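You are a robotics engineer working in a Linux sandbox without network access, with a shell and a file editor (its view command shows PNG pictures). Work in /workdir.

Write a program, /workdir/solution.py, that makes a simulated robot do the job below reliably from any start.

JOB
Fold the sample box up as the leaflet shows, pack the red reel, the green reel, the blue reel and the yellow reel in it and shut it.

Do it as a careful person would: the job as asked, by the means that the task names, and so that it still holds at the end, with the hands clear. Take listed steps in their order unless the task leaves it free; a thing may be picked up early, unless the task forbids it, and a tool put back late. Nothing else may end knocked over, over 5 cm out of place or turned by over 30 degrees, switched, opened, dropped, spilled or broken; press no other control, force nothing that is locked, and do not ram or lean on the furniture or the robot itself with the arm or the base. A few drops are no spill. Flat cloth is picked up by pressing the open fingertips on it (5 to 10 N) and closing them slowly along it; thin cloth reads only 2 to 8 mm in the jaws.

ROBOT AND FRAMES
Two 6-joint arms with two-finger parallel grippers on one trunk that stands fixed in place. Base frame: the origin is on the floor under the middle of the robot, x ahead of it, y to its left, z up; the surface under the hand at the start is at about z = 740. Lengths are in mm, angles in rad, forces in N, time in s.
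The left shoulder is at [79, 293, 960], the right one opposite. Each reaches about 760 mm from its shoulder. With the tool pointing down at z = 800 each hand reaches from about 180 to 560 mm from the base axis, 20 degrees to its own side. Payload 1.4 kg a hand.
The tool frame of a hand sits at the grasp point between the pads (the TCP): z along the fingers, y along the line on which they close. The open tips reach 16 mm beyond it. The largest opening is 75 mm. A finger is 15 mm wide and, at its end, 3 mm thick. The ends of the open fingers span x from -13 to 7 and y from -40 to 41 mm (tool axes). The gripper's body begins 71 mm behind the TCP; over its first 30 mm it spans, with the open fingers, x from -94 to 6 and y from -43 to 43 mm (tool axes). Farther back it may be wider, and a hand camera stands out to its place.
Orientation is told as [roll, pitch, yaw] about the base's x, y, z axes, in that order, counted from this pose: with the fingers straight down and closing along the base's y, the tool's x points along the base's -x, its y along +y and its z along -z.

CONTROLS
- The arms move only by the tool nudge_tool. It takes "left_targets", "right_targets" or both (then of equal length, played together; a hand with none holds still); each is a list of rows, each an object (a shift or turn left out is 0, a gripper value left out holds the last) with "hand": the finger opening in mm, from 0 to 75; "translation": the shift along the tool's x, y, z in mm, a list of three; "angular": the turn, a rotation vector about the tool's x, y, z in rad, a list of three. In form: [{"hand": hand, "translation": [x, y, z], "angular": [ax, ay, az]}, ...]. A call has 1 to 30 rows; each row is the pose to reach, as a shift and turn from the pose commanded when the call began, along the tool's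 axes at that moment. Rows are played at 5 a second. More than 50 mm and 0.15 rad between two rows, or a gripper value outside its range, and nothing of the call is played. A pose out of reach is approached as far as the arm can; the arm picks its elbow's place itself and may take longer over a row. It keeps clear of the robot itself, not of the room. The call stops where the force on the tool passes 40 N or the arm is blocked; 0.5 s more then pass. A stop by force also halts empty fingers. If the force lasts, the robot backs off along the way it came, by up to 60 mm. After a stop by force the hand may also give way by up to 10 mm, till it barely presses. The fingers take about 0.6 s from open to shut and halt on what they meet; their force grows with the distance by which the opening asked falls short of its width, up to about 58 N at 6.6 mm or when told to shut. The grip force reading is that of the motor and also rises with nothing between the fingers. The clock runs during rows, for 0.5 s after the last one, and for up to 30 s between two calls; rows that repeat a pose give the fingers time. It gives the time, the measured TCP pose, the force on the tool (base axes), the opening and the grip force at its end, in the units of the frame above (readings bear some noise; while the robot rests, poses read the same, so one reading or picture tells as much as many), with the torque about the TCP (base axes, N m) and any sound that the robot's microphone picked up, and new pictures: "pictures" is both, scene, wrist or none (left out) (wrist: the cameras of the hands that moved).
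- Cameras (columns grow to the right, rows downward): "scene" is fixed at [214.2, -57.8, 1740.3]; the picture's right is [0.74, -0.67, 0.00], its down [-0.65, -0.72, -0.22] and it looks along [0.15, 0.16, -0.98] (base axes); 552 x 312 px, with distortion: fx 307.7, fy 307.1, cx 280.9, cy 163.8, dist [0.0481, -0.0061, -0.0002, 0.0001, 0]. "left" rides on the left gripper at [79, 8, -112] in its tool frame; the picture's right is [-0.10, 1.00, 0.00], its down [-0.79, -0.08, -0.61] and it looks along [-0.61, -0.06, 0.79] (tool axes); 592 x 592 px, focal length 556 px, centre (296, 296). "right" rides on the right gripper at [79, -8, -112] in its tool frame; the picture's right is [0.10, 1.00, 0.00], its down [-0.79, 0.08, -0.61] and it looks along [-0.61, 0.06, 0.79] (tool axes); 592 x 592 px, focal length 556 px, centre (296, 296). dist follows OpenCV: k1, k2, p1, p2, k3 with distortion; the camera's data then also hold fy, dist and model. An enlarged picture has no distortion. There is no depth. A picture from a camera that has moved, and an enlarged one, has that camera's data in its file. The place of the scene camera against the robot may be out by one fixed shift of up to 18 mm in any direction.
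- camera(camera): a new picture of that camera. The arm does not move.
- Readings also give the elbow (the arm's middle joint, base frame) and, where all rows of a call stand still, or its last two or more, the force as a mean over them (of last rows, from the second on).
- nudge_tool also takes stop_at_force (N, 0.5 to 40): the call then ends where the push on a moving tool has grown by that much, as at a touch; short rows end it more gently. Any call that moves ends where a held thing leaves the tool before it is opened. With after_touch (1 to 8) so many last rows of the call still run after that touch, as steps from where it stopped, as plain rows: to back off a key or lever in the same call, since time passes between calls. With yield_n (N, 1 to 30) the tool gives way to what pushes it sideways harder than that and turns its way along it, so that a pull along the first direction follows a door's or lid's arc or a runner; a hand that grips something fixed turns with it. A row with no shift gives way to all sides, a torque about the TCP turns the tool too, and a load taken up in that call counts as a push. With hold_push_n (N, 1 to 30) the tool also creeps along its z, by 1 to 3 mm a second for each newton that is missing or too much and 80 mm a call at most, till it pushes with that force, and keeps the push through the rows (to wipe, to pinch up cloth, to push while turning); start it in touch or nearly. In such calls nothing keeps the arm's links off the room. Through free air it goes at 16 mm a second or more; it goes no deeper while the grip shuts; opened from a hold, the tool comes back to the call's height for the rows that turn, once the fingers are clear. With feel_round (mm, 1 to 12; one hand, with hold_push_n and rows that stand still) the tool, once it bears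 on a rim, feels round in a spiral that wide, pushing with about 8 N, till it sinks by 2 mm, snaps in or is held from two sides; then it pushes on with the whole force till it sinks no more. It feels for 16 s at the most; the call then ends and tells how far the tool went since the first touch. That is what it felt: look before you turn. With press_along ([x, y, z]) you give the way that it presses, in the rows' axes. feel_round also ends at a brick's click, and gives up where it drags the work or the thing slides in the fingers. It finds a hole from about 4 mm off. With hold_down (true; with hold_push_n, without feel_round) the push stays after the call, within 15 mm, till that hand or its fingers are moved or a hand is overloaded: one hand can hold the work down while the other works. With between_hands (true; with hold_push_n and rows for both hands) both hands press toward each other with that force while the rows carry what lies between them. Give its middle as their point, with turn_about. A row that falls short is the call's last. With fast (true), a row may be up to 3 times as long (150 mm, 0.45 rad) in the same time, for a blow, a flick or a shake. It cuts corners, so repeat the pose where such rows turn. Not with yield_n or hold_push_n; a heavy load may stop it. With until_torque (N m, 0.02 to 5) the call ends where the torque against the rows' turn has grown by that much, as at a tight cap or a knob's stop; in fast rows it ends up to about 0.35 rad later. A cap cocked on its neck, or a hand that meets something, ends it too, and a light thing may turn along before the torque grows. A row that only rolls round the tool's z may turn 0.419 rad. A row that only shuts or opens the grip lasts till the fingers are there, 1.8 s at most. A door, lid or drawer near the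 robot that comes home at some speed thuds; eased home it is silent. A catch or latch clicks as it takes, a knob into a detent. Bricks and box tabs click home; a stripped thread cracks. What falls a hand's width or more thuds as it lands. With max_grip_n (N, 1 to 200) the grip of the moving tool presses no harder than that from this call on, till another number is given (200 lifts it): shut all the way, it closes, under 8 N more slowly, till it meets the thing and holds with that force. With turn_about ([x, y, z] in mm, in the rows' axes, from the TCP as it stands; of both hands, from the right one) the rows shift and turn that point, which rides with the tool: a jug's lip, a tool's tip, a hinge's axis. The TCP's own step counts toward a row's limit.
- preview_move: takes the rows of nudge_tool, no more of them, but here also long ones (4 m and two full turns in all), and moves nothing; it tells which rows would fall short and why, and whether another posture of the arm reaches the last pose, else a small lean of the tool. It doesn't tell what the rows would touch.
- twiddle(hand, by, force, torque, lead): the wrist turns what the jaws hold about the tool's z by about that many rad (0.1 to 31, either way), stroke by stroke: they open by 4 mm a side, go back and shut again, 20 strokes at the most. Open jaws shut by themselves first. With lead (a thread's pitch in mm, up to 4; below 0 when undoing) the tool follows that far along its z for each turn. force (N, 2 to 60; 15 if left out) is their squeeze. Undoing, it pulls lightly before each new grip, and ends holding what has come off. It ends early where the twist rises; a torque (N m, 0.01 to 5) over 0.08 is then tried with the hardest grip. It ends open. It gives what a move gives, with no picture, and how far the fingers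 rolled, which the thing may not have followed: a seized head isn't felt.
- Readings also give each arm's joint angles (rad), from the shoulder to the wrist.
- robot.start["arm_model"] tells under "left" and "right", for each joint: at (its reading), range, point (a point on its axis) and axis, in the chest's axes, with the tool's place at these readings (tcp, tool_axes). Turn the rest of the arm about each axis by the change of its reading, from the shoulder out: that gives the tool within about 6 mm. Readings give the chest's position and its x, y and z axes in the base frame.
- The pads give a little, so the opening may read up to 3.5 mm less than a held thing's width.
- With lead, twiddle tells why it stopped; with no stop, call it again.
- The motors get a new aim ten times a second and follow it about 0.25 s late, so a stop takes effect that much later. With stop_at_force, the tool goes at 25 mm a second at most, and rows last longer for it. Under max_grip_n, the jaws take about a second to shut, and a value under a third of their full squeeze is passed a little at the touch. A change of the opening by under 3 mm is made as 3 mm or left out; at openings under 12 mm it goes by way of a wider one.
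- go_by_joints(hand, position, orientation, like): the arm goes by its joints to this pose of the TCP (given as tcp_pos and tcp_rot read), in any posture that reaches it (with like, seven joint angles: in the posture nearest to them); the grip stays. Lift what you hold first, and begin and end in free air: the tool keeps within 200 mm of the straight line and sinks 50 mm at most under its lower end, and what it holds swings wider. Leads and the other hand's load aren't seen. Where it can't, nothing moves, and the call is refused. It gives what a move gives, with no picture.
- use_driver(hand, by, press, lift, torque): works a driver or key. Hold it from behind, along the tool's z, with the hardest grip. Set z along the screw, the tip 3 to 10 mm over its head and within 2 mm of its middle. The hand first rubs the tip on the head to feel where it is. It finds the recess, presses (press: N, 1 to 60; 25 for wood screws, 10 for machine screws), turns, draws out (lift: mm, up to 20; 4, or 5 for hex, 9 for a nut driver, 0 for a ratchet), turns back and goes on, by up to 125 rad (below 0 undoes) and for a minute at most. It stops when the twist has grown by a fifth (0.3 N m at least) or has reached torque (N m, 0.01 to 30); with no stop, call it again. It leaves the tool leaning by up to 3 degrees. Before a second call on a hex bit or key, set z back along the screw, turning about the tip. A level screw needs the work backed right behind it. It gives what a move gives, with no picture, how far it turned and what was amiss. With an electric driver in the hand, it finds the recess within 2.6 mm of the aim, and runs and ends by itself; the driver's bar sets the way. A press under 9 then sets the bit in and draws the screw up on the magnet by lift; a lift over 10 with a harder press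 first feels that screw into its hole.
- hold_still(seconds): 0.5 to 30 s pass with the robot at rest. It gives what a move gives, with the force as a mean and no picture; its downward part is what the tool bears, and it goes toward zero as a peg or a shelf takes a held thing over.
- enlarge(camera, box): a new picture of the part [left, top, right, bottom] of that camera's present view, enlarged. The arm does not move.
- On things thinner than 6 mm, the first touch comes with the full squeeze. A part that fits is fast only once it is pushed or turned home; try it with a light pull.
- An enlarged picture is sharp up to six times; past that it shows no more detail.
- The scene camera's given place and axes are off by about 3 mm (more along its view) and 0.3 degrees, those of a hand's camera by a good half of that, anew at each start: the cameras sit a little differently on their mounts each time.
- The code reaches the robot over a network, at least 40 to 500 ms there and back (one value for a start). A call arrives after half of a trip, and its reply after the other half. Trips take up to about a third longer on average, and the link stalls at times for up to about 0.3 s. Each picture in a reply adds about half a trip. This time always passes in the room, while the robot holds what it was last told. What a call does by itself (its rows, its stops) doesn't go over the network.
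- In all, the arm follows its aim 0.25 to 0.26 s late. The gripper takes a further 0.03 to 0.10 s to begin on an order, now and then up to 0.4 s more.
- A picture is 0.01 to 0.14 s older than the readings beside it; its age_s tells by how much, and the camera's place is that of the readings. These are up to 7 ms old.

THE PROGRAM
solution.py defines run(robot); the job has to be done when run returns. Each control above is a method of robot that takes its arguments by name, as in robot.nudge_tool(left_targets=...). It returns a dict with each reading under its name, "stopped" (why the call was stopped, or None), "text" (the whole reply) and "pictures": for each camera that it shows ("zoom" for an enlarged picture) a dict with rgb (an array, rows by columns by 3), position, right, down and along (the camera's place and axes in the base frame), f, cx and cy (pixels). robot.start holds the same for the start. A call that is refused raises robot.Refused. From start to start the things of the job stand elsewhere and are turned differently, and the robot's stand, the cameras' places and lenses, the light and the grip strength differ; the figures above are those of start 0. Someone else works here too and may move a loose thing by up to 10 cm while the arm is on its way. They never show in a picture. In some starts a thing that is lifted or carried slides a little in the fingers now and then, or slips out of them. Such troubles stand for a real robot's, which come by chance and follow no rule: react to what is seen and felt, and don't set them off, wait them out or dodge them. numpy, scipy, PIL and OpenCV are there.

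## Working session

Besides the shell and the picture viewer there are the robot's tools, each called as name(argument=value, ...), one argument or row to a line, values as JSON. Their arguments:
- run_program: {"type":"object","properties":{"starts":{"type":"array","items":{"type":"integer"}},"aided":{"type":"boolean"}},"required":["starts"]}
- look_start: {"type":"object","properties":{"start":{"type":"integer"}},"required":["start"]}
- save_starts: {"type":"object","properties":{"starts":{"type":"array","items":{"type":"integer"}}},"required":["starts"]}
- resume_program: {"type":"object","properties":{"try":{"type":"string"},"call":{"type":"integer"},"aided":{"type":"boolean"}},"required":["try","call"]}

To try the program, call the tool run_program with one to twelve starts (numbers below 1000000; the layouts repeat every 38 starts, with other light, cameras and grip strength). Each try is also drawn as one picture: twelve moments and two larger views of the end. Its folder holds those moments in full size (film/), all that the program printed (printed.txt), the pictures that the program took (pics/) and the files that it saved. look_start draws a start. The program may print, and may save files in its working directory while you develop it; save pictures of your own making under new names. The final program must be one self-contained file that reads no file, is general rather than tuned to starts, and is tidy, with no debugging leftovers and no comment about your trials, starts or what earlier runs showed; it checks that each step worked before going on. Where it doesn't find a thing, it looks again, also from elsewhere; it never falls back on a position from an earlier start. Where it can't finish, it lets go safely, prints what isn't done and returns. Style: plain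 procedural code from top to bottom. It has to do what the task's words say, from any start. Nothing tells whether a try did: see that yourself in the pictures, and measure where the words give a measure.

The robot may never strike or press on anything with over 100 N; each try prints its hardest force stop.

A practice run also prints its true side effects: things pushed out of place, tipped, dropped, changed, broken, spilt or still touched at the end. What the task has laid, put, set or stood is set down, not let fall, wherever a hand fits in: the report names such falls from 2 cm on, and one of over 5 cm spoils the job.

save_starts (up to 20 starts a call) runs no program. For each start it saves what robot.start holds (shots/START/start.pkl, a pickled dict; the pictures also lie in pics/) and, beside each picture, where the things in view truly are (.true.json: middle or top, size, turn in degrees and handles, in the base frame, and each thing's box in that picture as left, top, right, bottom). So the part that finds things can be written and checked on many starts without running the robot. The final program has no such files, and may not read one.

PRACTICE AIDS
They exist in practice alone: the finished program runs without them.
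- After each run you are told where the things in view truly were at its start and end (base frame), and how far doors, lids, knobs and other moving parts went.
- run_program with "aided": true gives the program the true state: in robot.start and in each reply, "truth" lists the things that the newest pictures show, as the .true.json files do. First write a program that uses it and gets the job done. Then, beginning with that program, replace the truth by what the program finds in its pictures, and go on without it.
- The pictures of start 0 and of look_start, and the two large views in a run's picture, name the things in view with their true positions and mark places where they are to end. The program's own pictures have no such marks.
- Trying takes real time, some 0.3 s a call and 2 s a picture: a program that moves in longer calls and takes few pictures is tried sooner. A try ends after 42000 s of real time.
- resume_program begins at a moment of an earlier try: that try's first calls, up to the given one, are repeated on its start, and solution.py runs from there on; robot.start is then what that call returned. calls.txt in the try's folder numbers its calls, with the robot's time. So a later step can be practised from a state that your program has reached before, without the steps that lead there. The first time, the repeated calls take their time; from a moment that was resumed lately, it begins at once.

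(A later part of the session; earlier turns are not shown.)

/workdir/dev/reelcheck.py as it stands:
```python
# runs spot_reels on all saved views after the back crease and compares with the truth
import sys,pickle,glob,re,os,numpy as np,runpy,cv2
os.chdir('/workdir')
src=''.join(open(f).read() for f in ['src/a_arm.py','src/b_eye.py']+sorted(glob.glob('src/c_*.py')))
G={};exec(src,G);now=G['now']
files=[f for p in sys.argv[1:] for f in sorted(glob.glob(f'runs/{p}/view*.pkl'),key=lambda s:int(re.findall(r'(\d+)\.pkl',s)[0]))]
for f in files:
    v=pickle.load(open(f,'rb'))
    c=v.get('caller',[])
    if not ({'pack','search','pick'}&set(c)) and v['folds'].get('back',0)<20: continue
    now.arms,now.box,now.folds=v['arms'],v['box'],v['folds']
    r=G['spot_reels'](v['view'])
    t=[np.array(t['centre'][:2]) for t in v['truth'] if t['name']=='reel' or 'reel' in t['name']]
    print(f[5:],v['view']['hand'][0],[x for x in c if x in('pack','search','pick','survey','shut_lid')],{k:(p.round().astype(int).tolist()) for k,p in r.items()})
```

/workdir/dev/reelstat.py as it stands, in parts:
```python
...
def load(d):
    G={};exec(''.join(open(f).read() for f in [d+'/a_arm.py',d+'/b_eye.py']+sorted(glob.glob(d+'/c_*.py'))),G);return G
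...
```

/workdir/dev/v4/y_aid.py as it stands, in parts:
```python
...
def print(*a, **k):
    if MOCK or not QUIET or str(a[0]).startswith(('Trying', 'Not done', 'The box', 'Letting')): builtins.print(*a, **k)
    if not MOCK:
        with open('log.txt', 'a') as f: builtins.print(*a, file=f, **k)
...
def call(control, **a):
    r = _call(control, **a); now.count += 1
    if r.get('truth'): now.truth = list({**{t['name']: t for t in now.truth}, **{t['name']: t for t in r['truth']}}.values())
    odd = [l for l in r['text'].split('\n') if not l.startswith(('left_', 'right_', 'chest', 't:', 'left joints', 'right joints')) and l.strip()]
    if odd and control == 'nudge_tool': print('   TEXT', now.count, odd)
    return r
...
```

run_program(
  starts=[12,16,2,1,4,14],
  aided=true,
)

```text
start 12: the program ran to its end; ended at 2080 s after 901 calls; force stops 0; side effects: none; picture: runs/123_start12/film.png
truly, at the start (base frame, mm): sample box middle [312.0, 80.0, 741.0], turned -109.0 degrees; reel middle [314.0, 345.0, 754.0], turned -14.0 degrees; sample box inside top [313.0, 79.0, 743.0], turned -109.0 degrees; reel middle [336.0, 432.0, 754.0], turned -14.0 degrees; reel middle [364.0, -180.0, 754.0], turned -120.0 degrees; reel middle [442.0, -225.0, 754.0], turned -120.0 degrees; sample box right back ear middle [368.0, -51.0, 741.0], turned to 0.0 degrees (shut 90.0, open 0.0); sample box right side middle [278.0, -21.0, 741.0], turned to -0.0 degrees (shut 90.0, open 0.0); sample box left front ear middle [253.0, 211.0, 741.0], turned to -0.0 degrees (shut 90.0, open 0.0); sample box left side middle [345.0, 180.0, 741.0], turned to -0.0 degrees (shut 90.0, open 0.0); sample box right lid wing middle [461.0, -71.0, 741.0], turned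 to 0.0 degrees (shut 90.0, open 0.0); sample box back wall middle [402.0, 49.0, 741.0], turned to -0.0 degrees (shut 90.0, open 0.0); second sample tray middle [403.0, -203.0, 746.0], turned -120.0 degrees; sample box right front ear middle [186.0, 11.0, 741.0], turned to -0.0 degrees (shut 90.0, open 0.0); first sample tray middle [325.0, 389.0, 746.0], turned -14.0 degrees; sample box left back ear middle [435.0, 149.0, 741.0], turned to 0.0 degrees (shut 90.0, open 0.0)
truly, at the end (base frame, mm): sample box middle [323.0, 11.0, 741.0], turned -94.0 degrees; reel middle [364.0, 42.0, 753.0], turned 10.0 degrees; sample box inside top [325.0, 11.0, 743.0], turned -94.0 degrees; reel middle [310.0, 44.0, 753.0], turned -44.0 degrees; reel middle [362.0, -26.0, 753.0], turned -147.0 degrees; reel middle [308.0, -24.0, 753.0], turned -132.0 degrees; sample box wall top middle [255.0, 16.0, 790.0], turned to 87.3 degrees (shut 90.0, open 0.0); sample box front wall middle [251.0, 16.0, 766.0], turned to 89.4 degrees (shut 90.0, open 0.0); sample box inner wall middle [259.0, 16.0, 766.0], turned to 91.8 degrees (shut 90.0, open 0.0); sample box left front ear middle [259.0, 68.0, 766.0], turned to 89.6 degrees (shut 90.0, open 0.0); sample box right side middle [317.0, -70.0, 766.0], turned to 89.7 degrees (shut 90.0, open 0.0); sample box left side middle [329.0, 92.0, 766.0], turned to 90.0 degrees (shut 90.0, open 0.0); sample box right back ear middle [388.0, -49.0, 766.0], turned to 88.2 degrees (shut 90.0, open 0.0); sample box right lid wing middle [395.0, -71.0, 847.0], turned to 90.6 degrees (shut 90.0, open 0.0); sample box left back ear middle [396.0, 60.0, 765.0], turned to 89.3 degrees (shut 90.0, open 0.0); sample box back wall middle [410.0, 5.0, 760.0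], turned to 51.0 degrees (shut 90.0, open 0.0)
truly, parts that move: sample box right back ear turns from 90 (shut) to 0 (open) degrees: 0 at the start, -30 to 172 on the way, 88.2 at the end; sample box right side turns from 90 (shut) to 0 (open) degrees: -0 at the start, -0 to 147.4 on the way, 89.7 at the end; sample box left front ear turns from 90 (shut) to 0 (open) degrees: -0 at the start, -27.3 to 172 on the way, 89.6 at the end; sample box left side turns from 90 (shut) to 0 (open) degrees: -0 at the start, -0 to 146.2 on the way, 90 at the end; sample box right lid wing turns from 90 (shut) to 0 (open) degrees: 0 at the start, 0 to 159.5 on the way, 90.6 at the end; sample box back wall turns from 90 (shut) to 0 (open) degrees: -0 at the start, -1 to 90.5 on the way, 51 at the end; sample box right front ear turns from 90 (shut) to 0 (open) degrees: -0 at the start, -30.1 to 172 on the way, 89.6 at the end; sample box left back ear turns from 90 (shut) to 0 (open) degrees: 0 at the start, -27.2 to 172 on the way, 89.3 at the end
Trying to fold the tuck up: a move was cut short: stopped in row 23 (left hand): the arm was blocked (hand on something outside); the commanded pose is now the measured one.
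Trying to shut the lid: the lid has caught on something.
Trying to shut the lid: a move was cut short: out of reach.
Letting go: a move was cut short: out of reach.
Trying to shut the lid: a move was cut short: out of reach.
Letting go: a move was cut short: out of reach.
Not done: shut the lid.

start 16: the program ran to its end; ended at 2187 s after 858 calls; force stops 0; side effects: none; picture: runs/123_start16/film.png
truly, at the start (base frame, mm): sample box middle [305.0, -77.0, 741.0], turned -99.0 degrees; reel middle [409.0, 269.0, 754.0], turned -163.0 degrees; sample box inside top [306.0, -77.0, 743.0], turned -99.0 degrees; reel middle [436.0, 183.0, 754.0], turned -163.0 degrees; reel middle [238.0, -372.0, 754.0], turned -78.0 degrees; reel middle [326.0, -353.0, 754.0], turned -78.0 degrees; sample box right back ear middle [381.0, -196.0, 741.0], turned to 0.0 degrees (shut 90.0, open 0.0); sample box left front ear middle [226.0, 44.0, 741.0], turned to -0.0 degrees (shut 90.0, open 0.0); sample box right side middle [287.0, -181.0, 741.0], turned to -0.0 degrees (shut 90.0, open 0.0); sample box left side middle [322.0, 28.0, 741.0], turned to -0.0 degrees (shut 90.0, open 0.0); sample box front wall middle [210.0, -61.0, 741.0], turned to -0.0 degrees (shut 90.0, open 0.0); sample box back wall middle [399.0, -92.0, 741.0], turned to -0.0 degrees (shut 90.0, open 0.0); sample box wall top middle [183.0, -56.0, 741.0], turned to -0.0 degrees (shut 90.0, open 0.0); sample box right lid wing middle [476.0, -202.0, 741.0], turned to 0.0 degrees (shut 90.0, open 0.0); sample box right front ear middle [191.0, -165.0, 741.0], turned to -0.0 degrees (shut 90.0, open 0.0); sample box inner wall middle [157.0, -52.0, 741.0], turned to 0.0 degrees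 (shut 90.0, open 0.0)
truly, at the end (base frame, mm): sample box middle [371.0, 0.0, 741.0], turned -92.0 degrees; sample box inside top [373.0, 0.0, 743.0], turned -92.0 degrees; second sample tray middle [282.0, -362.0, 746.0], turned -78.0 degrees; first sample tray middle [422.0, 226.0, 746.0], turned -163.0 degrees; sample box right side middle [368.0, -81.0, 766.0], turned to 89.4 degrees (shut 90.0, open 0.0); sample box right lid wing middle [372.0, -76.0, 772.0], turned to 92.7 degrees (shut 90.0, open 0.0); sample box left front ear middle [305.0, 55.0, 766.0], turned to 89.6 degrees (shut 90.0, open 0.0); sample box left side middle [374.0, 82.0, 766.0], turned to 89.8 degrees (shut 90.0, open 0.0); sample box left lid wing middle [378.0, 77.0, 772.0], turned to 90.3 degrees (shut 90.0, open 0.0); sample box wall top middle [303.0, 3.0, 790.0], turned to 87.1 degrees (shut 90.0, open 0.0); sample box lid flap middle [311.0, 3.0, 771.0], turned to 87.2 degrees (shut 90.0, open 0.0); sample box front wall middle [299.0, 3.0, 766.0], turned to 89.4 degrees (shut 90.0, open 0.0); sample box inner wall middle [306.0, 3.0, 766.0], turned to 92.1 degrees (shut 90.0, open 0.0); sample box lid middle [378.0, 0.0, 790.0], turned to 92.3 degrees (shut 90.0, open 0.0); sample box back wall middle [444.0, -2.0, 766.0], turned to 87.3 degrees (shut 90.0, open 0.0); near end flap middle [400.0, 635.0, 741.0], turned to 150.0 degrees (shut 0.0, open 170.0)
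truly, parts that move: sample box right back ear turns from 90 (shut) to 0 (open) degrees: 0 at the start, -25.4 to 172 on the way, 89.4 at the end; sample box left front ear turns from 90 (shut) to 0 (open) degrees: -0 at the start, -24.8 to 172 on the way, 89.6 at the end; sample box right side turns from 90 (shut) to 0 (open) degrees: -0 at the start, -0 to 145.5 on the way, 89.4 at the end; sample box left side turns from 90 (shut) to 0 (open) degrees: -0 at the start, -0 to 145.3 on the way, 89.8 at the end; sample box front wall turns from 90 (shut) to 0 (open) degrees: -0 at the start, -0 to 90.8 on the way, 89.4 at the end; sample box back wall turns from 90 (shut) to 0 (open) degrees: -0 at the start, -1.1 to 90.6 on the way, 87.3 at the end; sample box wall top turns from 90 (shut) to 0 (open) degrees: -0 at the start, -0 to 97.6 on the way, 87.1 at the end; sample box right lid wing turns from 90 (shut) to 0 (open) degrees: 0 at the start, 0 to 161 on the way, 92.7 at the end
Trying to fold the tuck up: a move was cut short: stopped in row 23 (left hand): the arm was blocked (hand on something outside); the commanded pose is now the measured one.
Trying to pack the yellow reel: a reel at [ 621. -305.] is out of reach.
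Trying to pack the yellow reel: a reel at [ 621. -306.] is out of reach.
The box is folded, packed and shut.

start 2: the program ran to its end; ended at 1437 s after 530 calls; force stops 0; side effects: none; picture: runs/123_start2/film.png
truly, at the start (base frame, mm): sample box middle [369.0, -59.0, 741.0], turned -92.0 degrees; reel middle [281.0, 200.0, 754.0], turned -79.0 degrees; sample box inside top [371.0, -59.0, 743.0], turned -92.0 degrees; reel middle [370.0, 216.0, 754.0], turned -79.0 degrees; reel middle [391.0, -286.0, 754.0], turned -147.0 degrees; reel middle [439.0, -362.0, 754.0], turned -147.0 degrees; sample box left front ear middle [276.0, 51.0, 741.0], turned to -0.0 degrees (shut 90.0, open 0.0); sample box right side middle [365.0, -164.0, 741.0], turned to -0.0 degrees (shut 90.0, open 0.0); sample box right front ear middle [267.0, -160.0, 741.0], turned to -0.0 degrees (shut 90.0, open 0.0); sample box front wall middle [273.0, -55.0, 741.0], turned to -0.0 degrees (shut 90.0, open 0.0); sample box wall top middle [246.0, -54.0, 741.0], turned to -0.0 degrees (shut 90.0, open 0.0); sample box left side middle [373.0, 47.0, 741.0], turned to -0.0 degrees (shut 90.0, open 0.0); sample box inner wall middle [219.0, -53.0, 741.0], turned to 0.0 degrees (shut 90.0, open 0.0); sample box right back ear middle [460.0, -168.0, 741.0], turned to 0.0 degrees (shut 90.0, open 0.0); second sample tray middle [415.0, -324.0, 746.0], turned -147.0 degrees; first sample tray middle [326.0, 208.0, 746.0], turned -79.0 degrees
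truly, at the end (base frame, mm): sample box middle [248.0, -18.0, 742.0], turned -97.0 degrees; reel middle [281.0, 200.0, 754.0], turned -79.0 degrees; sample box inside top [250.0, -18.0, 743.0], turned -97.0 degrees; reel middle [370.0, 216.0, 754.0], turned -79.0 degrees; reel middle [391.0, -286.0, 754.0], turned -147.0 degrees; reel middle [439.0, -362.0, 754.0], turned -147.0 degrees; first sample tray middle [326.0, 208.0, 746.0], turned -79.0 degrees; second sample tray middle [415.0, -324.0, 746.0], turned -147.0 degrees; sample box right side middle [238.0, -99.0, 766.0], turned to 89.7 degrees (shut 90.0, open 0.0); sample box right back ear middle [307.0, -80.0, 766.0], turned to 94.0 degrees (shut 90.0, open 0.0); sample box left side middle [258.0, 63.0, 766.0], turned to 89.7 degrees (shut 90.0, open 0.0); sample box right lid wing middle [424.0, -136.0, 742.0], turned to 0.1 degrees (shut 90.0, open 0.0); sample box left back ear middle [321.0, 28.0, 766.0], turned to 94.0 degrees (shut 90.0, open 0.0); sample box wall top middle [180.0, -9.0, 790.0], turned to 87.0 degrees (shut 90.0, open 0.0); sample box inner wall middle [184.0, -9.0, 766.0], turned to 92.2 degrees (shut 90.0, open 0.0); sample box back wall middle [343.0, -30.0, 742.0], turned to -0.0 degrees (shut 90.0, open 0.0)
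truly, parts that move: sample box left front ear turns from 90 (shut) to 0 (open) degrees: -0 at the start, -27.9 to 172 on the way, 89.6 at the end; sample box right side turns from 90 (shut) to 0 (open) degrees: -0 at the start, -0 to 145.3 on the way, 89.7 at the end; sample box right front ear turns from 90 (shut) to 0 (open) degrees: -0 at the start, -24.8 to 172 on the way, 89.6 at the end; sample box front wall turns from 90 (shut) to 0 (open) degrees: -0 at the start, -0 to 90.7 on the way, 89.4 at the end; sample box wall top turns from 90 (shut) to 0 (open) degrees: -0 at the start, -0 to 97.5 on the way, 87 at the end; sample box left side turns from 90 (shut) to 0 (open) degrees: -0 at the start, -0 to 146.7 on the way, 89.7 at the end; sample box inner wall turns from 90 (shut) to 0 (open) degrees: 0 at the start, 0 to 110.3 on the way, 92.2 at the end; sample box right back ear turns from 90 (shut) to 0 (open) degrees: 0 at the start, -24.8 to 172 on the way, 94 at the end
Trying to fold the tuck up: a move was cut short: stopped in row 23 (left hand): the arm was blocked (hand on something outside); the commanded pose is now the measured one.
Trying to fold the left wing up: a move was cut short: stopped in row 5 (left hand): the arm was blocked (hand on something outside); the commanded pose is now the measured one.
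Trying to fold the left wing up: a move was cut short: stopped in row 5 (left hand): the arm was blocked (hand on something outside); the commanded pose is now the measured one.
Trying to fold the left wing up: a move was cut short: stopped in row 5 (left hand): the arm was blocked (hand on something outside); the commanded pose is now the measured one.
Not done: fold the left wing up, fold the right wing up, crease the back wall, pack the red reel, pack the green reel, pack the blue reel, pack the yellow reel, shut the lid.

start 1: the program ran to its end; ended at 2226 s after 874 calls; force stops 1, the hardest at 40 N; side effects: none; picture: runs/123_start1/film.png
truly, at the start (base frame, mm): sample box middle [423.0, -22.0, 741.0], turned -118.0 degrees; reel middle [389.0, 422.0, 754.0], turned -166.0 degrees; sample box inside top [425.0, -23.0, 743.0], turned -118.0 degrees; reel middle [411.0, 335.0, 754.0], turned -166.0 degrees; reel middle [455.0, -314.0, 754.0], turned 67.0 degrees; reel middle [372.0, -279.0, 754.0], turned 67.0 degrees; sample box right side middle [374.0, -116.0, 741.0], turned to -0.0 degrees (shut 90.0, open 0.0); sample box left front ear middle [386.0, 116.0, 741.0], turned to -0.0 degrees (shut 90.0, open 0.0); sample box right back ear middle [459.0, -160.0, 741.0], turned to 0.0 degrees (shut 90.0, open 0.0); sample box right front ear middle [288.0, -71.0, 741.0], turned to -0.0 degrees (shut 90.0, open 0.0); second sample tray middle [414.0, -297.0, 746.0], turned 67.0 degrees; sample box inner wall middle [290.0, 47.0, 741.0], turned to 0.0 degrees (shut 90.0, open 0.0); sample box wall top middle [314.0, 35.0, 741.0], turned to -0.0 degrees (shut 90.0, open 0.0); sample box front wall middle [338.0, 22.0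, 741.0], turned to -0.0 degrees (shut 90.0, open 0.0); sample box left side middle [472.0, 71.0, 741.0], turned to -0.0 degrees (shut 90.0, open 0.0); sample box back wall middle [508.0, -67.0, 741.0], turned to -0.0 degrees (shut 90.0, open 0.0)
truly, at the end (base frame, mm): sample box middle [362.0, -5.0, 741.0], turned -92.0 degrees; first sample tray middle [400.0, 378.0, 746.0], turned -166.0 degrees; second sample tray middle [414.0, -297.0, 746.0], turned 67.0 degrees; sample box right side middle [359.0, -87.0, 766.0], turned to 89.8 degrees (shut 90.0, open 0.0); sample box right lid wing middle [363.0, -81.0, 772.0], turned to 92.8 degrees (shut 90.0, open 0.0); sample box left side middle [365.0, 76.0, 766.0], turned to 90.0 degrees (shut 90.0, open 0.0); sample box left lid wing middle [369.0, 72.0, 772.0], turned to 90.5 degrees (shut 90.0, open 0.0); sample box wall top middle [294.0, -2.0, 790.0], turned to 86.0 degrees (shut 90.0, open 0.0); sample box lid flap middle [302.0, -3.0, 770.0], turned to 87.1 degrees (shut 90.0, open 0.0); sample box front wall middle [290.0, -2.0, 766.0], turned to 89.4 degrees (shut 90.0, open 0.0); sample box inner wall middle [297.0, -3.0, 766.0], turned to 93.2 degrees (shut 90.0, open 0.0); sample box lid middle [369.0, -5.0, 790.0], turned to 92.5 degrees (shut 90.0, open 0.0); sample box back wall middle [435.0, -8.0, 766.0], turned to 87.4 degrees (shut 90.0, open 0.0)
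truly, parts that move: sample box right side turns from 90 (shut) to 0 (open) degrees: -0 at the start, -0 to 143.9 on the way, 89.8 at the end; sample box left front ear turns from 90 (shut) to 0 (open) degrees: -0 at the start, -28.5 to 172 on the way, 89.6 at the end; sample box right back ear turns from 90 (shut) to 0 (open) degrees: 0 at the start, -21.1 to 172 on the way, 89.4 at the end; sample box right front ear turns from 90 (shut) to 0 (open) degrees: -0 at the start, -21.1 to 172 on the way, 89.6 at the end; sample box inner wall turns from 90 (shut) to 0 (open) degrees: 0 at the start, 0 to 110.8 on the way, 93.2 at the end; sample box wall top turns from 90 (shut) to 0 (open) degrees: -0 at the start, -0 to 98 on the way, 86 at the end; sample box front wall turns from 90 (shut) to 0 (open) degrees: -0 at the start, -0 to 90.8 on the way, 89.4 at the end; sample box left side turns from 90 (shut) to 0 (open) degrees: -0 at the start, -0 to 147.1 on the way, 90 at the end
Trying to roll the front wall over: a move was cut short: stopped in row 5 (left hand): the force on the tool passed its limit at 40 N (the readings are from after the stop); the commanded pose is now the measured one.
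Trying to fold the tuck up: a move was cut short: stopped in row 23 (left hand): the arm was blocked (hand on something outside); the commanded pose is now the measured one.
Trying to shut the lid: the box is not as it should be.
The box is folded, packed and shut.

start 4: the program ran to its end; ended at 1565 s after 598 calls; force stops 0; side effects: none; picture: runs/123_start4/film.png
truly, at the start (base frame, mm): sample box middle [379.0, 53.0, 741.0], turned -76.0 degrees; reel middle [453.0, 274.0, 754.0], turned 3.0 degrees; sample box inside top [381.0, 54.0, 743.0], turned -76.0 degrees; reel middle [448.0, 364.0, 754.0], turned 3.0 degrees; reel middle [452.0, -263.0, 754.0], turned -24.0 degrees; reel middle [488.0, -180.0, 754.0], turned -24.0 degrees; sample box right front ear middle [311.0, -73.0, 741.0], turned to -0.0 degrees (shut 90.0, open 0.0); sample box right side middle [405.0, -49.0, 741.0], turned to -0.0 degrees (shut 90.0, open 0.0); sample box left side middle [354.0, 156.0, 741.0], turned to -0.0 degrees (shut 90.0, open 0.0); first sample tray middle [450.0, 319.0, 746.0], turned 3.0 degrees; sample box left back ear middle [446.0, 179.0, 741.0], turned to 0.0 degrees (shut 90.0, open 0.0); sample box front wall middle [286.0, 30.0, 741.0], turned to -0.0 degrees (shut 90.0, open 0.0); sample box wall top middle [260.0, 23.0, 741.0], turned to -0.0 degrees (shut 90.0, open 0.0); sample box inner wall middle [234.0, 17.0, 741.0], turned to 0.0 degrees (shut 90.0, open 0.0); sample box left front ear middle [259.0, 132.0, 741.0], turned to -0.0 degrees (shut 90.0, open 0.0); sample box left lid wing middle [540.0, 192.0, 741.0], turned to 0.0 degrees (shut 90.0, open 0.0)
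truly, at the end (base frame, mm): sample box middle [234.0, 35.0, 742.0], turned -88.0 degrees; reel middle [453.0, 274.0, 754.0], turned 3.0 degrees; sample box inside top [235.0, 35.0, 743.0], turned -88.0 degrees; reel middle [448.0, 364.0, 754.0], turned 3.0 degrees; reel middle [452.0, -263.0, 754.0], turned -24.0 degrees; reel middle [488.0, -180.0, 754.0], turned -24.0 degrees; sample box left side middle [230.0, 117.0, 766.0], turned to 90.1 degrees (shut 90.0, open 0.0); sample box left back ear middle [298.0, 92.0, 765.0], turned to 93.8 degrees (shut 90.0, open 0.0); first sample tray middle [450.0, 319.0, 746.0], turned 3.0 degrees; sample box right side middle [237.0, -46.0, 766.0], turned to 89.7 degrees (shut 90.0, open 0.0); second sample tray middle [470.0, -221.0, 746.0], turned -24.0 degrees; sample box left lid wing middle [420.0, 118.0, 760.0], turned to 93.5 degrees (shut 90.0, open 0.0); sample box wall top middle [165.0, 32.0, 790.0], turned to 87.4 degrees (shut 90.0, open 0.0); sample box inner wall middle [169.0, 33.0, 766.0], turned to 91.8 degrees (shut 90.0, open 0.0); sample box front wall middle [162.0, 32.0, 766.0], turned to 89.4 degrees (shut 90.0, open 0.0); sample box right back ear middle [302.0, -17.0, 766.0], turned to 94.7 degrees (shut 90.0, open 0.0)
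truly, parts that move: sample box right front ear turns from 90 (shut) to 0 (open) degrees: -0 at the start, -27.9 to 172 on the way, 89.6 at the end; sample box right side turns from 90 (shut) to 0 (open) degrees: -0 at the start, -0 to 146.6 on the way, 89.7 at the end; sample box left side turns from 90 (shut) to 0 (open) degrees: -0 at the start, -0 to 144.1 on the way, 90.1 at the end; sample box left back ear turns from 90 (shut) to 0 (open) degrees: 0 at the start, -21.5 to 172 on the way, 93.8 at the end; sample box front wall turns from 90 (shut) to 0 (open) degrees: -0 at the start, -0 to 90.7 on the way, 89.4 at the end; sample box wall top turns from 90 (shut) to 0 (open) degrees: -0 at the start, -0 to 97.7 on the way, 87.4 at the end; sample box inner wall turns from 90 (shut) to 0 (open) degrees: 0 at the start, 0 to 110.3 on the way, 91.8 at the end; sample box left front ear turns from 90 (shut) to 0 (open) degrees: -0 at the start, -21.5 to 172 on the way, 89.6 at the end
Trying to fold the tuck up: a move was cut short: stopped in row 23 (left hand): the arm was blocked (hand on something outside); the commanded pose is now the measured one.
Trying to crease the back wall: a move was cut short: out of reach.
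Trying to crease the back wall: a move was cut short: out of reach.
Trying to crease the back wall: a move was cut short: out of reach.
Not done: crease the back wall, pack the red reel, pack the green reel, pack the blue reel, pack the yellow reel, shut the lid.

start 14: the program ran to its end; ended at 1943 s after 802 calls; force stops 0; side effects: none; picture: runs/123_start14/film.png
truly, at the start (base frame, mm): sample box middle [467.0, 71.0, 741.0], turned -69.0 degrees; reel middle [527.0, 411.0, 754.0], turned 155.0 degrees; sample box inside top [469.0, 72.0, 743.0], turned -69.0 degrees; reel middle [489.0, 329.0, 754.0], turned 155.0 degrees; reel middle [441.0, -301.0, 754.0], turned 21.0 degrees; reel middle [409.0, -217.0, 754.0], turned 21.0 degrees; sample box left front ear middle [338.0, 134.0, 741.0], turned to -0.0 degrees (shut 90.0, open 0.0); sample box left side middle [428.0, 170.0, 741.0], turned to -0.0 degrees (shut 90.0, open 0.0); sample box right front ear middle [415.0, -63.0, 741.0], turned to -0.0 degrees (shut 90.0, open 0.0); sample box inner wall middle [327.0, 16.0, 741.0], turned to 0.0 degrees (shut 90.0, open 0.0); sample box front wall middle [378.0, 36.0, 741.0], turned to -0.0 degrees (shut 90.0, open 0.0); sample box wall top middle [352.0, 26.0, 741.0], turned to -0.0 degrees (shut 90.0, open 0.0); sample box left back ear middle [517.0, 204.0, 741.0], turned to 0.0 degrees (shut 90.0, open 0.0); second sample tray middle [425.0, -259.0, 746.0], turned 21.0 degrees; sample box right side middle [506.0, -27.0, 741.0], turned to -0.0 degrees (shut 90.0, open 0.0); sample box back wall middle [556.0, 106.0, 741.0], turned to -0.0 degrees (shut 90.0, open 0.0)
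truly, at the end (base frame, mm): sample box middle [370.0, -4.0, 741.0], turned -90.0 degrees; sample box inside top [372.0, -4.0, 743.0], turned -90.0 degrees; second sample tray middle [425.0, -259.0, 746.0], turned 21.0 degrees; sample box right side middle [370.0, -86.0, 766.0], turned to 89.2 degrees (shut 90.0, open 0.0); sample box right lid wing middle [374.0, -80.0, 773.0], turned to 92.1 degrees (shut 90.0, open 0.0); sample box left side middle [370.0, 77.0, 766.0], turned to 90.1 degrees (shut 90.0, open 0.0); sample box left lid wing middle [373.0, 73.0, 773.0], turned to 90.4 degrees (shut 90.0, open 0.0); sample box left front ear middle [301.0, 48.0, 765.0], turned to 89.6 degrees (shut 90.0, open 0.0); first sample tray middle [508.0, 370.0, 746.0], turned 155.0 degrees; sample box wall top middle [301.0, -4.0, 790.0], turned to 86.9 degrees (shut 90.0, open 0.0); sample box lid flap middle [310.0, -4.0, 773.0], turned to 88.1 degrees (shut 90.0, open 0.0); sample box front wall middle [298.0, -4.0, 766.0], turned to 89.4 degrees (shut 90.0, open 0.0); sample box inner wall middle [305.0, -4.0, 766.0], turned to 92.2 degrees (shut 90.0, open 0.0); sample box lid middle [377.0, -4.0, 791.0], turned to 91.3 degrees (shut 90.0, open 0.0); sample box back wall middle [443.0, -4.0, 766.0], turned to 87.3 degrees (shut 90.0, open 0.0)
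truly, parts that move: sample box left front ear turns from 90 (shut) to 0 (open) degrees: -0 at the start, -24.5 to 172 on the way, 89.6 at the end; sample box left side turns from 90 (shut) to 0 (open) degrees: -0 at the start, -0 to 145.2 on the way, 90.1 at the end; sample box right front ear turns from 90 (shut) to 0 (open) degrees: -0 at the start, -28.3 to 172 on the way, 89.6 at the end; sample box inner wall turns from 90 (shut) to 0 (open) degrees: 0 at the start, 0 to 102.7 on the way, 92.2 at the end; sample box front wall turns from 90 (shut) to 0 (open) degrees: -0 at the start, -0 to 90.7 on the way, 89.4 at the end; sample box wall top turns from 90 (shut) to 0 (open) degrees: -0 at the start, -0 to 97.7 on the way, 86.9 at the end; sample box left back ear turns from 90 (shut) to 0 (open) degrees: 0 at the start, -24.5 to 172 on the way, 89.4 at the end; sample box right side turns from 90 (shut) to 0 (open) degrees: -0 at the start, -0 to 147 on the way, 89.2 at the end
Trying to fold the tuck up: a move was cut short: stopped in row 23 (left hand): the arm was blocked (hand on something outside); the commanded pose is now the measured one.
Trying to shut the lid: the box is not as it should be.
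The box is folded, packed and shut.
```

```bash
cd /workdir; sed -n '/== 6/,$p' runs/123_start2/log.txt | cut -c1-190 | head -50; echo; sed -n '/== 6/,$p' runs/123_start4/log.txt | cut -c1-190 | head -70
```

```text
== 6 fold the tuck up #381
  see #385 l 387,-3,1 err 1.7,-6.8,-1.3  2
  see #397 l 257,2,0 err 4.6,-2.8,-0.8 tuck=0(-0) 2
   TEXT 402 ['stops so far: 1', 'stopped in row 23 (left hand): the arm was blocked (hand on something outside); the commanded pose is now the measured one']
Trying to fold the tuck up: a move was cut short: stopped in row 23 (left hand): the arm was blocked (hand on something outside); the commanded pose is now the measured one.
   TEXT 403 ['stops so far: 1']
   TEXT 404 ['stops so far: 1']
   TEXT 406 ['stops so far: 1']
   TEXT 407 ['stops so far: 1']
   TEXT 409 ['stops so far: 1']
   TEXT 410 ['stops so far: 1']
   TEXT 412 ['stops so far: 1']
  see #413 l 243,2,2 err 4.0,-2.9,-1.0 tuck=23(23) 2
   TEXT 414 ['stops so far: 1']
   TEXT 415 ['stops so far: 1']
   TEXT 416 ['stops so far: 1']
   TEXT 417 ['stops so far: 1']
   TEXT 418 ['stops so far: 1']
   TEXT 419 ['stops so far: 1']
   TEXT 420 ['stops so far: 1']
   TEXT 421 ['stops so far: 1']
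   TEXT 422 ['stops so far: 1']
   TEXT 423 ['stops so far: 1']
   TEXT 424 ['stops so far: 1']
   TEXT 425 ['stops so far: 1']
   TEXT 426 ['stops so far: 1']
   TEXT 427 ['stops so far: 1']
   TEXT 428 ['stops so far: 1']
   TEXT 429 ['stops so far: 1']
   TEXT 430 ['stops so far: 1']
   TEXT 431 ['stops so far: 1']
   TEXT 432 ['stops so far: 1']
   TEXT 433 ['stops so far: 1']
   TEXT 434 ['stops so far: 1']
    sweep #435 | 239,5,742 y3 t0 tuck=56
   TEXT 436 ['stops so far: 1']
   TEXT 437 ['stops so far: 1']
   TEXT 438 ['stops so far: 1']
   TEXT 440 ['stops so far: 1']
  see #441 l 243,2,2 err 4.0,-3.0,-1.8 tuck=56(56) 2
   TEXT 442 ['stops so far: 1']
== 7 fold the left wing up #442
   TEXT 443 ['stops so far: 1']
   TEXT 445 ['stops so far: 1']
  see #446 l 245,3,2 err 6.5,-2.3,-1.8 lw=3(0) 2
   TEXT 447 ['stops so far: 1']
   TEXT 448 ['stops so far: 1']
   TEXT 449 ['stops so far: 1']
   TEXT 450 ['stops so far: 1']
   TEXT 451 ['stops so far: 1']

== 6 fold the tuck up #394
  see #398 l 390,1,1 err 6.6,-1.5,-0.5  2
  see #410 l 257,37,0 err 8.3,-1.5,0.2 tuck=0(0) 2
   TEXT 415 ['stops so far: 1', 'stopped in row 23 (left hand): the arm was blocked (hand on something outside); the commanded pose is now the measured one']
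Trying to fold the tuck up: a move was cut short: stopped in row 23 (left hand): the arm was blocked (hand on something outside); the commanded pose is now the measured one.
   TEXT 416 ['stops so far: 1']
   TEXT 417 ['stops so far: 1']
   TEXT 419 ['stops so far: 1']
   TEXT 420 ['stops so far: 1']
   TEXT 422 ['stops so far: 1']
   TEXT 423 ['stops so far: 1']
   TEXT 425 ['stops so far: 1']
  see #426 l 242,34,2 err 8.4,-1.5,0.1 tuck=24(22) 2
   TEXT 427 ['stops so far: 1']
   TEXT 428 ['stops so far: 1']
   TEXT 429 ['stops so far: 1']
   TEXT 430 ['stops so far: 1']
   TEXT 431 ['stops so far: 1']
   TEXT 432 ['stops so far: 1']
   TEXT 433 ['stops so far: 1']
   TEXT 434 ['stops so far: 1']
   TEXT 435 ['stops so far: 1']
   TEXT 436 ['stops so far: 1']
   TEXT 437 ['stops so far: 1']
   TEXT 438 ['stops so far: 1']
   TEXT 439 ['stops so far: 1']
   TEXT 440 ['stops so far: 1']
   TEXT 441 ['stops so far: 1']
   TEXT 442 ['stops so far: 1']
   TEXT 443 ['stops so far: 1']
   TEXT 444 ['stops so far: 1']
   TEXT 445 ['stops so far: 1']
   TEXT 446 ['stops so far: 1']
   TEXT 447 ['stops so far: 1']
    sweep #448 | 233,35,742 y2 t0 tuck=55
   TEXT 449 ['stops so far: 1']
   TEXT 450 ['stops so far: 1']
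   TEXT 451 ['stops so far: 1']
   TEXT 453 ['stops so far: 1']
  see #454 l 242,34,2 err 8.8,-1.4,0.2 tuck=55(55) 2
   TEXT 455 ['stops so far: 1']
== 7 fold the left wing up #455
   TEXT 456 ['stops so far: 1']
   TEXT 458 ['stops so far: 1']
  see #459 l 242,34,2 err 9.0,-1.1,0.4 lw=0(0) 2
   TEXT 460 ['stops so far: 1']
   TEXT 461 ['stops so far: 1']
   TEXT 462 ['stops so far: 1']
   TEXT 463 ['stops so far: 1']
   TEXT 464 ['stops so far: 1']
   TEXT 465 ['stops so far: 1']
    break_crease #466 | 233,36,742 y2 t0 lw=23 top=87
   TEXT 467 ['stops so far: 1']
   TEXT 469 ['stops so far: 1']
  see #470 l 243,35,2 err 9.9,-0.5,0.3 lw=23(23) 2
   TEXT 471 ['stops so far: 1']
   TEXT 472 ['stops so far: 1']
   TEXT 473 ['stops so far: 1']
   TEXT 474 ['stops so far: 1']
   TEXT 475 ['stops so far: 1']
   TEXT 476 ['stops so far: 1']
   TEXT 477 ['stops so far: 1']
   TEXT 478 ['stops so far: 1']
   TEXT 479 ['stops so far: 1']
   TEXT 480 ['stops so far: 1']
   TEXT 481 ['stops so far: 1']
   TEXT 482 ['stops so far: 1']
   TEXT 483 ['stops so far: 1']
   TEXT 484 ['stops so far: 1']
   TEXT 485 ['stops so far: 1']
```

```bash
cd /workdir && sed -i "s/'t:', 'left joints', 'right joints'/'t:', 'left joints', 'right joints', 'stops so far'/" src/y_aid.py && cat > lg.sh <<'E'
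#!/bin/bash
# lg.sh run from-pattern [lines]
sed -n "/$2/,\$p" /workdir/runs/$1/log.txt | grep -v "\['stops so far: [0-9]*'\]" | sed "s/'stops so far: [0-9]*', //; s/; the commanded pose is now the measured one//" | cut -c1-${4:-170} | head -${3:-40}
E
chmod +x lg.sh; ./lg.sh 123_start2 '== 7' 30; echo; ./lg.sh 123_start4 '== 8' 30; grep -n -E "^ *40[0-3]" runs/123_start2/calls.txt | cut -c1-300
```

```text
== 7 fold the left wing up #442
  see #446 l 245,3,2 err 6.5,-2.3,-1.8 lw=3(0) 2
  see #457 l 260,-6,0 err 5.1,-2.9,-0.5 lw=1(0) 2
   TEXT 461 ['stopped in row 5 (left hand): the arm was blocked (hand on something outside)']
Trying to fold the left wing up: a move was cut short: stopped in row 5 (left hand): the arm was blocked (hand on something outside).
  no fit 470
  no fit 472
  no fit 474
  locate 240,-28,-8 err -5.0,-7.5,-0.5
  see #480 l 250,-24,-8 err 5.2,-3.9,-1.0 lw=3(0) 2
  see #491 l 261,-6,0 err 5.4,-3.7,-0.8 lw=1(0) 2
   TEXT 495 ['stopped in row 5 (left hand): the arm was blocked (hand on something outside)']
Trying to fold the left wing up: a move was cut short: stopped in row 5 (left hand): the arm was blocked (hand on something outside).
  see #508 l 251,-22,-8 err 4.4,-3.7,-0.6 lw=1(0) 2
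  see #519 l 263,-4,0 err 6.1,-3.3,-0.7 lw=0(0) 2
   TEXT 523 ['stopped in row 5 (left hand): the arm was blocked (hand on something outside)']
Trying to fold the left wing up: a move was cut short: stopped in row 5 (left hand): the arm was blocked (hand on something outside).
Not done: fold the left wing up, fold the right wing up, crease the back wall, pack the red reel, pack the green reel, pack the blue reel, pack the yellow reel, shut the 

== 8 fold the right wing up #510
  see #514 r 242,35,2 err 9.0,-1.1,0.3 rw=0(0) 2
    break_crease #521 | 234,35,742 y2 t0 inner=92 rw=22
  see #525 r 242,34,2 err 8.0,-0.8,0.2 rw=24(22) 2
    sweep #558 | 234,35,742 y2 t0 rw=92
  see #564 r 243,33,2 err 8.7,-1.5,0.3 rw=93(92) 2
== 9 crease the back wall #565
   TEXT 568 ["left hand out of reach, approached as far as the arm can: row 10 (row 10: the arm would meet the robot's body; short by 12.0 mm and 0.122 rad)", 'stops so f
Trying to crease the back wall: a move was cut short: out of reach.
   TEXT 579 ["left hand out of reach, approached as far as the arm can: row 9 (row 9: the arm would meet the robot's body; short by 3.0 mm and 0.035 rad)", 'stops so far:
Trying to crease the back wall: a move was cut short: out of reach.
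   TEXT 590 ["left hand out of reach, approached as far as the arm can: row 9 (row 9: the arm would meet the robot's body; short by 4.0 mm and 0.035 rad)", 'stops so far:
Trying to crease the back wall: a move was cut short: out of reach.
Not done: crease the back wall, pack the red reel, pack the green reel, pack the blue reel, pack the yellow reel, shut the lid.
400:400 1114.9 s nudge_tool
401:401 1116.7 s nudge_tool
402:402 1122.2 s nudge_tool
403:403 1124.8 s nudge_tool
```

```bash
cd /workdir && ./lg.sh 123_start12 '== 14' 60; echo; ./lg.sh 123_start1 '== 5' 30;  ./lg.sh 123_start1 '== 14' 30; ./lg.sh 123_start14 '== 14' 30; ./lg.sh 123_start16 '== 13' 30
```

```text
== 14 shut the lid #767
  see #771 l 361,17,-0 err 1.1,5.1,0.8  2
  see #782 l 369,17,-0 err 0.7,6.0,1.8  2
    swing_lid #830 l e[-1,1,-1] F[2,1,1] o61.9 g0 | 368,12,741 y-1 t0 back=52 inner=92 lw=90 lid=63 rbe=90
Trying to shut the lid: the lid has caught on something.
  see #872 l 326,16,-4 err 3.0,4.6,0.2 back=48(51) lid=52(44) 2
  WRONG lid
   TEXT 876 ["right hand out of reach, approached as far as the arm can: row 9 (row 9: the arm would meet the robot's body; short by 11.0 mm and 0.0 rad)", 'stops so far:
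Trying to shut the lid: a move was cut short: out of reach.
   TEXT 883 ["right hand out of reach, approached as far as the arm can: row 2 (row 2: the arm would meet the robot's body; short by 9.0 mm and 0.0 rad)", 'stops so far: 
Letting go: a move was cut short: out of reach.
  see #889 l 326,16,-3 err 2.7,4.8,1.0 back=48(nan) lid=50(nan) 2
   TEXT 892 ["right hand out of reach, approached as far as the arm can: row 10 (row 10: the arm would meet the robot's body; short by 10.0 mm and 0.0 rad)", 'stops so fa
Trying to shut the lid: a move was cut short: out of reach.
   TEXT 899 ["right hand out of reach, approached as far as the arm can: row 2 (row 2: the arm would meet the robot's body; short by 4.0 mm and 0.0 rad)", 'stops so far: 
Letting go: a move was cut short: out of reach.
Not done: shut the lid.

== 5 roll the front wall over #330
  see #334 l 357,-3,0 err 7.5,1.5,0.4 ls=84(85) front=1(0) 2
    break_front #342 | 385,-3,742 y0 t0 front=32 rbe=95
  see #346 l 392,-1,0 err 7.4,1.9,0.5 ls=84(84) front=33(32) 2
    roll_front #385 r e[-2,0,-5] F[-4,1,4] o14.8 g0 | 385,-4,741 y0 t0 front=89 inner=39 lfe=93 ls=88 rs=88 top=79
    turn_inner_down #398 l e[2,1,1] F[0,1,10] o21.3 g21 | 384,-5,741 y1 t0 inner=71 ls=90 rfe=92 rs=90 top=89
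   TEXT 401 ['heard: click, click']
   TEXT 403 ['stops so far: 1, the hardest at 40 N', 'stopped in row 5 (left hand): the force on the tool passed its limit at 40 N (the readings are from after the stop)'
Trying to roll the front wall over: a move was cut short: stopped in row 5 (left hand): the force on the tool passed its limit at 40 N (the readings are from after the st
   TEXT 404 ['stops so far: 1, the hardest at 40 N']
   TEXT 405 ['stops so far: 1, the hardest at 40 N']
   TEXT 407 ['stops so far: 1, the hardest at 40 N']
   TEXT 408 ['stops so far: 1, the hardest at 40 N']
   TEXT 410 ['stops so far: 1, the hardest at 40 N']
   TEXT 411 ['stops so far: 1, the hardest at 40 N']
   TEXT 413 ['stops so far: 1, the hardest at 40 N']
  see #414 l 402,-9,1 err 7.3,2.4,0.2  2
   TEXT 415 ['stops so far: 1, the hardest at 40 N']
   TEXT 416 ['stops so far: 1, the hardest at 40 N']
   TEXT 417 ['stops so far: 1, the hardest at 40 N']
== 6 fold the tuck up #417
   TEXT 418 ['stops so far: 1, the hardest at 40 N']
   TEXT 420 ['stops so far: 1, the hardest at 40 N']
  see #421 l 402,-9,1 err 7.4,2.2,0.1  2
   TEXT 422 ['stops so far: 1, the hardest at 40 N']
   TEXT 423 ['stops so far: 1, the hardest at 40 N']
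   TEXT 424 ['stops so far: 1, the hardest at 40 N']
   TEXT 425 ['stops so far: 1, the hardest at 40 N']
   TEXT 426 ['stops so far: 1, the hardest at 40 N']
   TEXT 427 ['stops so far: 1, the hardest at 40 N']
== 14 shut the lid #741
   TEXT 742 ['stops so far: 2, the hardest at 40 N']
   TEXT 744 ['stops so far: 2, the hardest at 40 N']
  see #745 l 360,-0,0 err 8.4,0.9,0.5  2
   TEXT 746 ['stops so far: 2, the hardest at 40 N']
   TEXT 747 ['stops so far: 2, the hardest at 40 N']
   TEXT 748 ['stops so far: 2, the hardest at 40 N']
   TEXT 749 ['stops so far: 2, the hardest at 40 N']
   TEXT 750 ['stops so far: 2, the hardest at 40 N']
   TEXT 751 ['stops so far: 2, the hardest at 40 N']
   TEXT 752 ['stops so far: 2, the hardest at 40 N']
   TEXT 753 ['stops so far: 2, the hardest at 40 N']
   TEXT 755 ['stops so far: 2, the hardest at 40 N']
  see #756 l 370,-1,0 err 7.2,1.8,1.1  2
   TEXT 757 ['stops so far: 2, the hardest at 40 N']
   TEXT 758 ['stops so far: 2, the hardest at 40 N']
   TEXT 759 ['stops so far: 2, the hardest at 40 N']
   TEXT 760 ['stops so far: 2, the hardest at 40 N']
   TEXT 761 ['stops so far: 2, the hardest at 40 N']
   TEXT 762 ['stops so far: 2, the hardest at 40 N']
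   TEXT 763 ['stops so far: 2, the hardest at 40 N']
   TEXT 764 ['stops so far: 2, the hardest at 40 N']
   TEXT 765 ['stops so far: 2, the hardest at 40 N']
   TEXT 766 ['stops so far: 2, the hardest at 40 N']
   TEXT 767 ['stops so far: 2, the hardest at 40 N']
   TEXT 768 ['stops so far: 2, the hardest at 40 N']
   TEXT 769 ['stops so far: 2, the hardest at 40 N']
   TEXT 770 ['stops so far: 2, the hardest at 40 N']
   TEXT 771 ['stops so far: 2, the hardest at 40 N']
   TEXT 772 ['stops so far: 2, the hardest at 40 N']
== 14 shut the lid #670
  see #674 l 363,-0,1 err 1.1,2.9,0.6  2
  see #685 l 370,1,-0 err 0.6,3.7,0.7  2
    swing_lid #733 l e[-2,1,1] F[2,1,3] o62.1 g0 | 368,-2,741 y0 t0 back=53 inner=92 lbe=92 lw=90 lid=62 rbe=93 tuck=51
    tuck_in #765 l e[-1,6,-7] F[-3,2,1] o65.7 g0 | 370,-4,741 y0 t0 back=87 lbe=89 lid=90 rbe=89 tuck=89
  no lid 783
  no lid 785
Trying to shut the lid: the box is not as it should be.
  see #801 l 376,-1,1 err 5.8,3.1,1.2 back=87(87) lid=93(91) 2
The box is folded, packed and shut.
== 13 pack the yellow reel #699
  see #703 r 357,3,-0 err 0.5,-1.0,0.8  2
Trying to pack the yellow reel: a reel at [ 621. -305.] is out of reach.
  see #718 r 356,3,-0 err -0.2,-0.9,0.7  2
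Trying to pack the yellow reel: a reel at [ 621. -306.] is out of reach.
  see #733 r 357,3,-0 err 1.0,-0.6,0.9  2
  see #747 r 357,3,-0 err 1.0,-1.0,0.6  2
== 14 shut the lid #748
  see #752 l 358,1,-0 err 1.5,-2.8,0.9  2
  see #763 l 369,-1,-0 err 1.4,-1.9,0.5  2
    swing_lid #811 l e[-2,0,0] F[1,1,1] o62.6 g0 | 368,2,741 y0 t0 back=53 lid=61 rbe=92 tuck=55
    tuck_in #839 l e[-2,7,-7] F[-2,2,2] o66.4 g0 | 371,0,741 y-2 t0 back=87 lbe=89 lid=90 rbe=89 tuck=89
  see #857 l 378,-4,-1 err 6.8,-3.7,1.2 back=87(87) lid=91(92) 2
The box is folded, packed and shut.
```

```bash
cd /workdir && sed -i "s/\\\\\['stops so far: \[0-9\]\*'\\\\\]/\\\\['stops so far[^']*'\\\\]/; s/'stops so far: \[0-9\]\*', /'stops so far[^']*', /" lg.sh && cat lg.sh && ./lg.sh 123_start1 '== 14' 30; python3 - <<'E'
import pickle,glob,numpy as np
for f in ['123_start16/view%d'%n for n in range(699,748)]:
    try:v=pickle.load(open(f'/workdir/runs/{f}.pkl','rb'))
    except:continue
    print(f,v['caller'][-4:-2],[np.round(t['centre']).astype(int).tolist() for t in v['truth'] if t['name']=='reel'])
E
python3 dev/reelcheck.py 123_start16 | tail -32 | cut -c1-150
```

```text
#!/bin/bash
# lg.sh run from-pattern [lines]
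sed -n "/$2/,\$p" /workdir/runs/$1/log.txt | grep -v "\['stops so far[^']*'\]" | sed "s/'stops so far[^']*', //; s/; the commanded pose is now the measured one//" | cut -c1-${4:-170} | head -${3:-40}
== 14 shut the lid #741
  see #745 l 360,-0,0 err 8.4,0.9,0.5  2
  see #756 l 370,-1,0 err 7.2,1.8,1.1  2
    swing_lid #803 l e[1,0,2] F[0,1,4] o61.9 g0 | 361,-2,741 y0 t0 back=57 lw=90 lid=61 rbe=90
    tuck_in #835 l e[0,6,-6] F[-3,1,1] o66.1 g0 | 362,-5,741 y-2 t0 back=87 lbe=89 lid=90 tuck=89
  no lid 853
  no lid 855
  no lid 857
Trying to shut the lid: the box is not as it should be.
  no lid 871
  see #873 l 374,-6,-1 err 11.6,-1.1,0.8 back=87(87) lid=91(92) 3
The box is folded, packed and shut.
123_start16/view701 ['g', 'survey'] [[326, -353, 754]]
123_start16/view703 ['g', 'survey'] [[326, -353, 754]]
123_start16/view705 ['attempt', 'pack'] [[326, -353, 754]]
123_start16/view707 ['attempt', 'pack'] [[326, -353, 754]]
123_start16/view716 ['g', 'survey'] [[326, -353, 754]]
123_start16/view718 ['g', 'survey'] [[326, -353, 754]]
123_start16/view720 ['attempt', 'pack'] [[326, -353, 754]]
123_start16/view722 ['attempt', 'pack'] [[326, -353, 754]]
123_start16/view731 ['g', 'survey'] [[326, -353, 754]]
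123_start16/view733 ['g', 'survey'] [[326, -353, 754]]
123_start16/view735 ['attempt', 'pack'] [[326, -353, 754]]
123_start16/view737 ['attempt', 'pack'] [[326, -353, 754]]
123_start16/view745 ['g', 'survey'] [[341, -31, 753]]
123_start16/view747 ['g', 'survey'] [[341, -31, 753]]
123_start16/view667.pkl l ['pack', 'pick'] {'green': [439, 182]}
123_start16/view675.pkl l ['pack', 'survey'] {'green': [341, 33], 'red': [394, 34]}
123_start16/view677.pkl l ['pack', 'survey'] {'green': [342, 35], 'red': [395, 36]}
123_start16/view680.pkl r ['pack', 'survey'] {'green': [341, 36], 'red': [394, 37]}
123_start16/view682.pkl r ['pack', 'survey'] {'green': [341, 36], 'red': [394, 36]}
123_start16/view684.pkl r ['pack', 'search'] {'yellow': [332, -357]}
123_start16/view686.pkl r ['pack', 'search'] {'blue': [244, -377], 'yellow': [331, -358]}
123_start16/view688.pkl r ['pack', 'pick'] {'blue': [241, -380], 'yellow': [329, -360]}
123_start16/view696.pkl r ['pack', 'survey'] {'blue': [387, -28], 'green': [340, 36], 'red': [394, 37]}
123_start16/view698.pkl r ['pack', 'survey'] {'blue': [388, -29], 'green': [341, 35], 'red': [394, 36]}
123_start16/view701.pkl r ['pack', 'survey'] {'blue': [388, -28], 'green': [340, 36], 'red': [394, 37]}
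123_start16/view703.pkl r ['pack', 'survey'] {'blue': [388, -28], 'green': [341, 36], 'red': [394, 36]}
123_start16/view705.pkl r ['pack', 'search'] {'yellow': [332, -358]}
123_start16/view707.pkl r ['pack', 'pick'] {'yellow': [621, -305]}
123_start16/view716.pkl r ['pack', 'survey'] {'blue': [388, -27], 'green': [341, 37], 'red': [394, 37]}
123_start16/view718.pkl r ['pack', 'survey'] {'blue': [387, -29], 'green': [341, 35], 'red': [394, 36]}
123_start16/view720.pkl r ['pack', 'search'] {'yellow': [331, -357]}
123_start16/view722.pkl r ['pack', 'pick'] {'yellow': [621, -306]}
123_start16/view731.pkl r ['pack', 'survey'] {'blue': [388, -28], 'green': [341, 36], 'red': [394, 37]}
123_start16/view733.pkl r ['pack', 'survey'] {'blue': [387, -28], 'green': [341, 36], 'red': [394, 36]}
123_start16/view735.pkl r ['pack', 'search'] {'yellow': [332, -357]}
123_start16/view737.pkl r ['pack', 'pick'] {'yellow': [331, -358]}
123_start16/view745.pkl r ['pack', 'survey'] {'yellow': [342, -30], 'blue': [395, -27], 'green': [340, 37], 'red': [394, 37]}
123_start16/view747.pkl r ['pack', 'survey'] {'yellow': [342, -32], 'blue': [395, -28], 'green': [341, 35], 'red': [394, 36]}
123_start16/view750.pkl l ['shut_lid', 'survey'] {'yellow': [343, -33], 'blue': [396, -30], 'green': [341, 33], 'red': [393, 32]}
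123_start16/view752.pkl l ['shut_lid', 'survey'] {'yellow': [344, -32], 'blue': [397, -29], 'green': [342, 34], 'red': [395, 35]}
123_start16/view761.pkl l ['shut_lid', 'survey'] {'yellow': [354, -35], 'blue': [407, -32], 'green': [353, 31], 'red': [406, 32]}
123_start16/view763.pkl l ['shut_lid', 'survey'] {'yellow': [355, -34], 'blue': [407, -31], 'green': [354, 33], 'red': [407, 33]}
123_start16/view851.pkl l ['shut_lid', 'survey'] {}
123_start16/view853.pkl l ['shut_lid', 'survey'] {}
123_start16/view855.pkl l ['shut_lid', 'survey'] {}
123_start16/view857.pkl l ['shut_lid', 'survey'] {}
```

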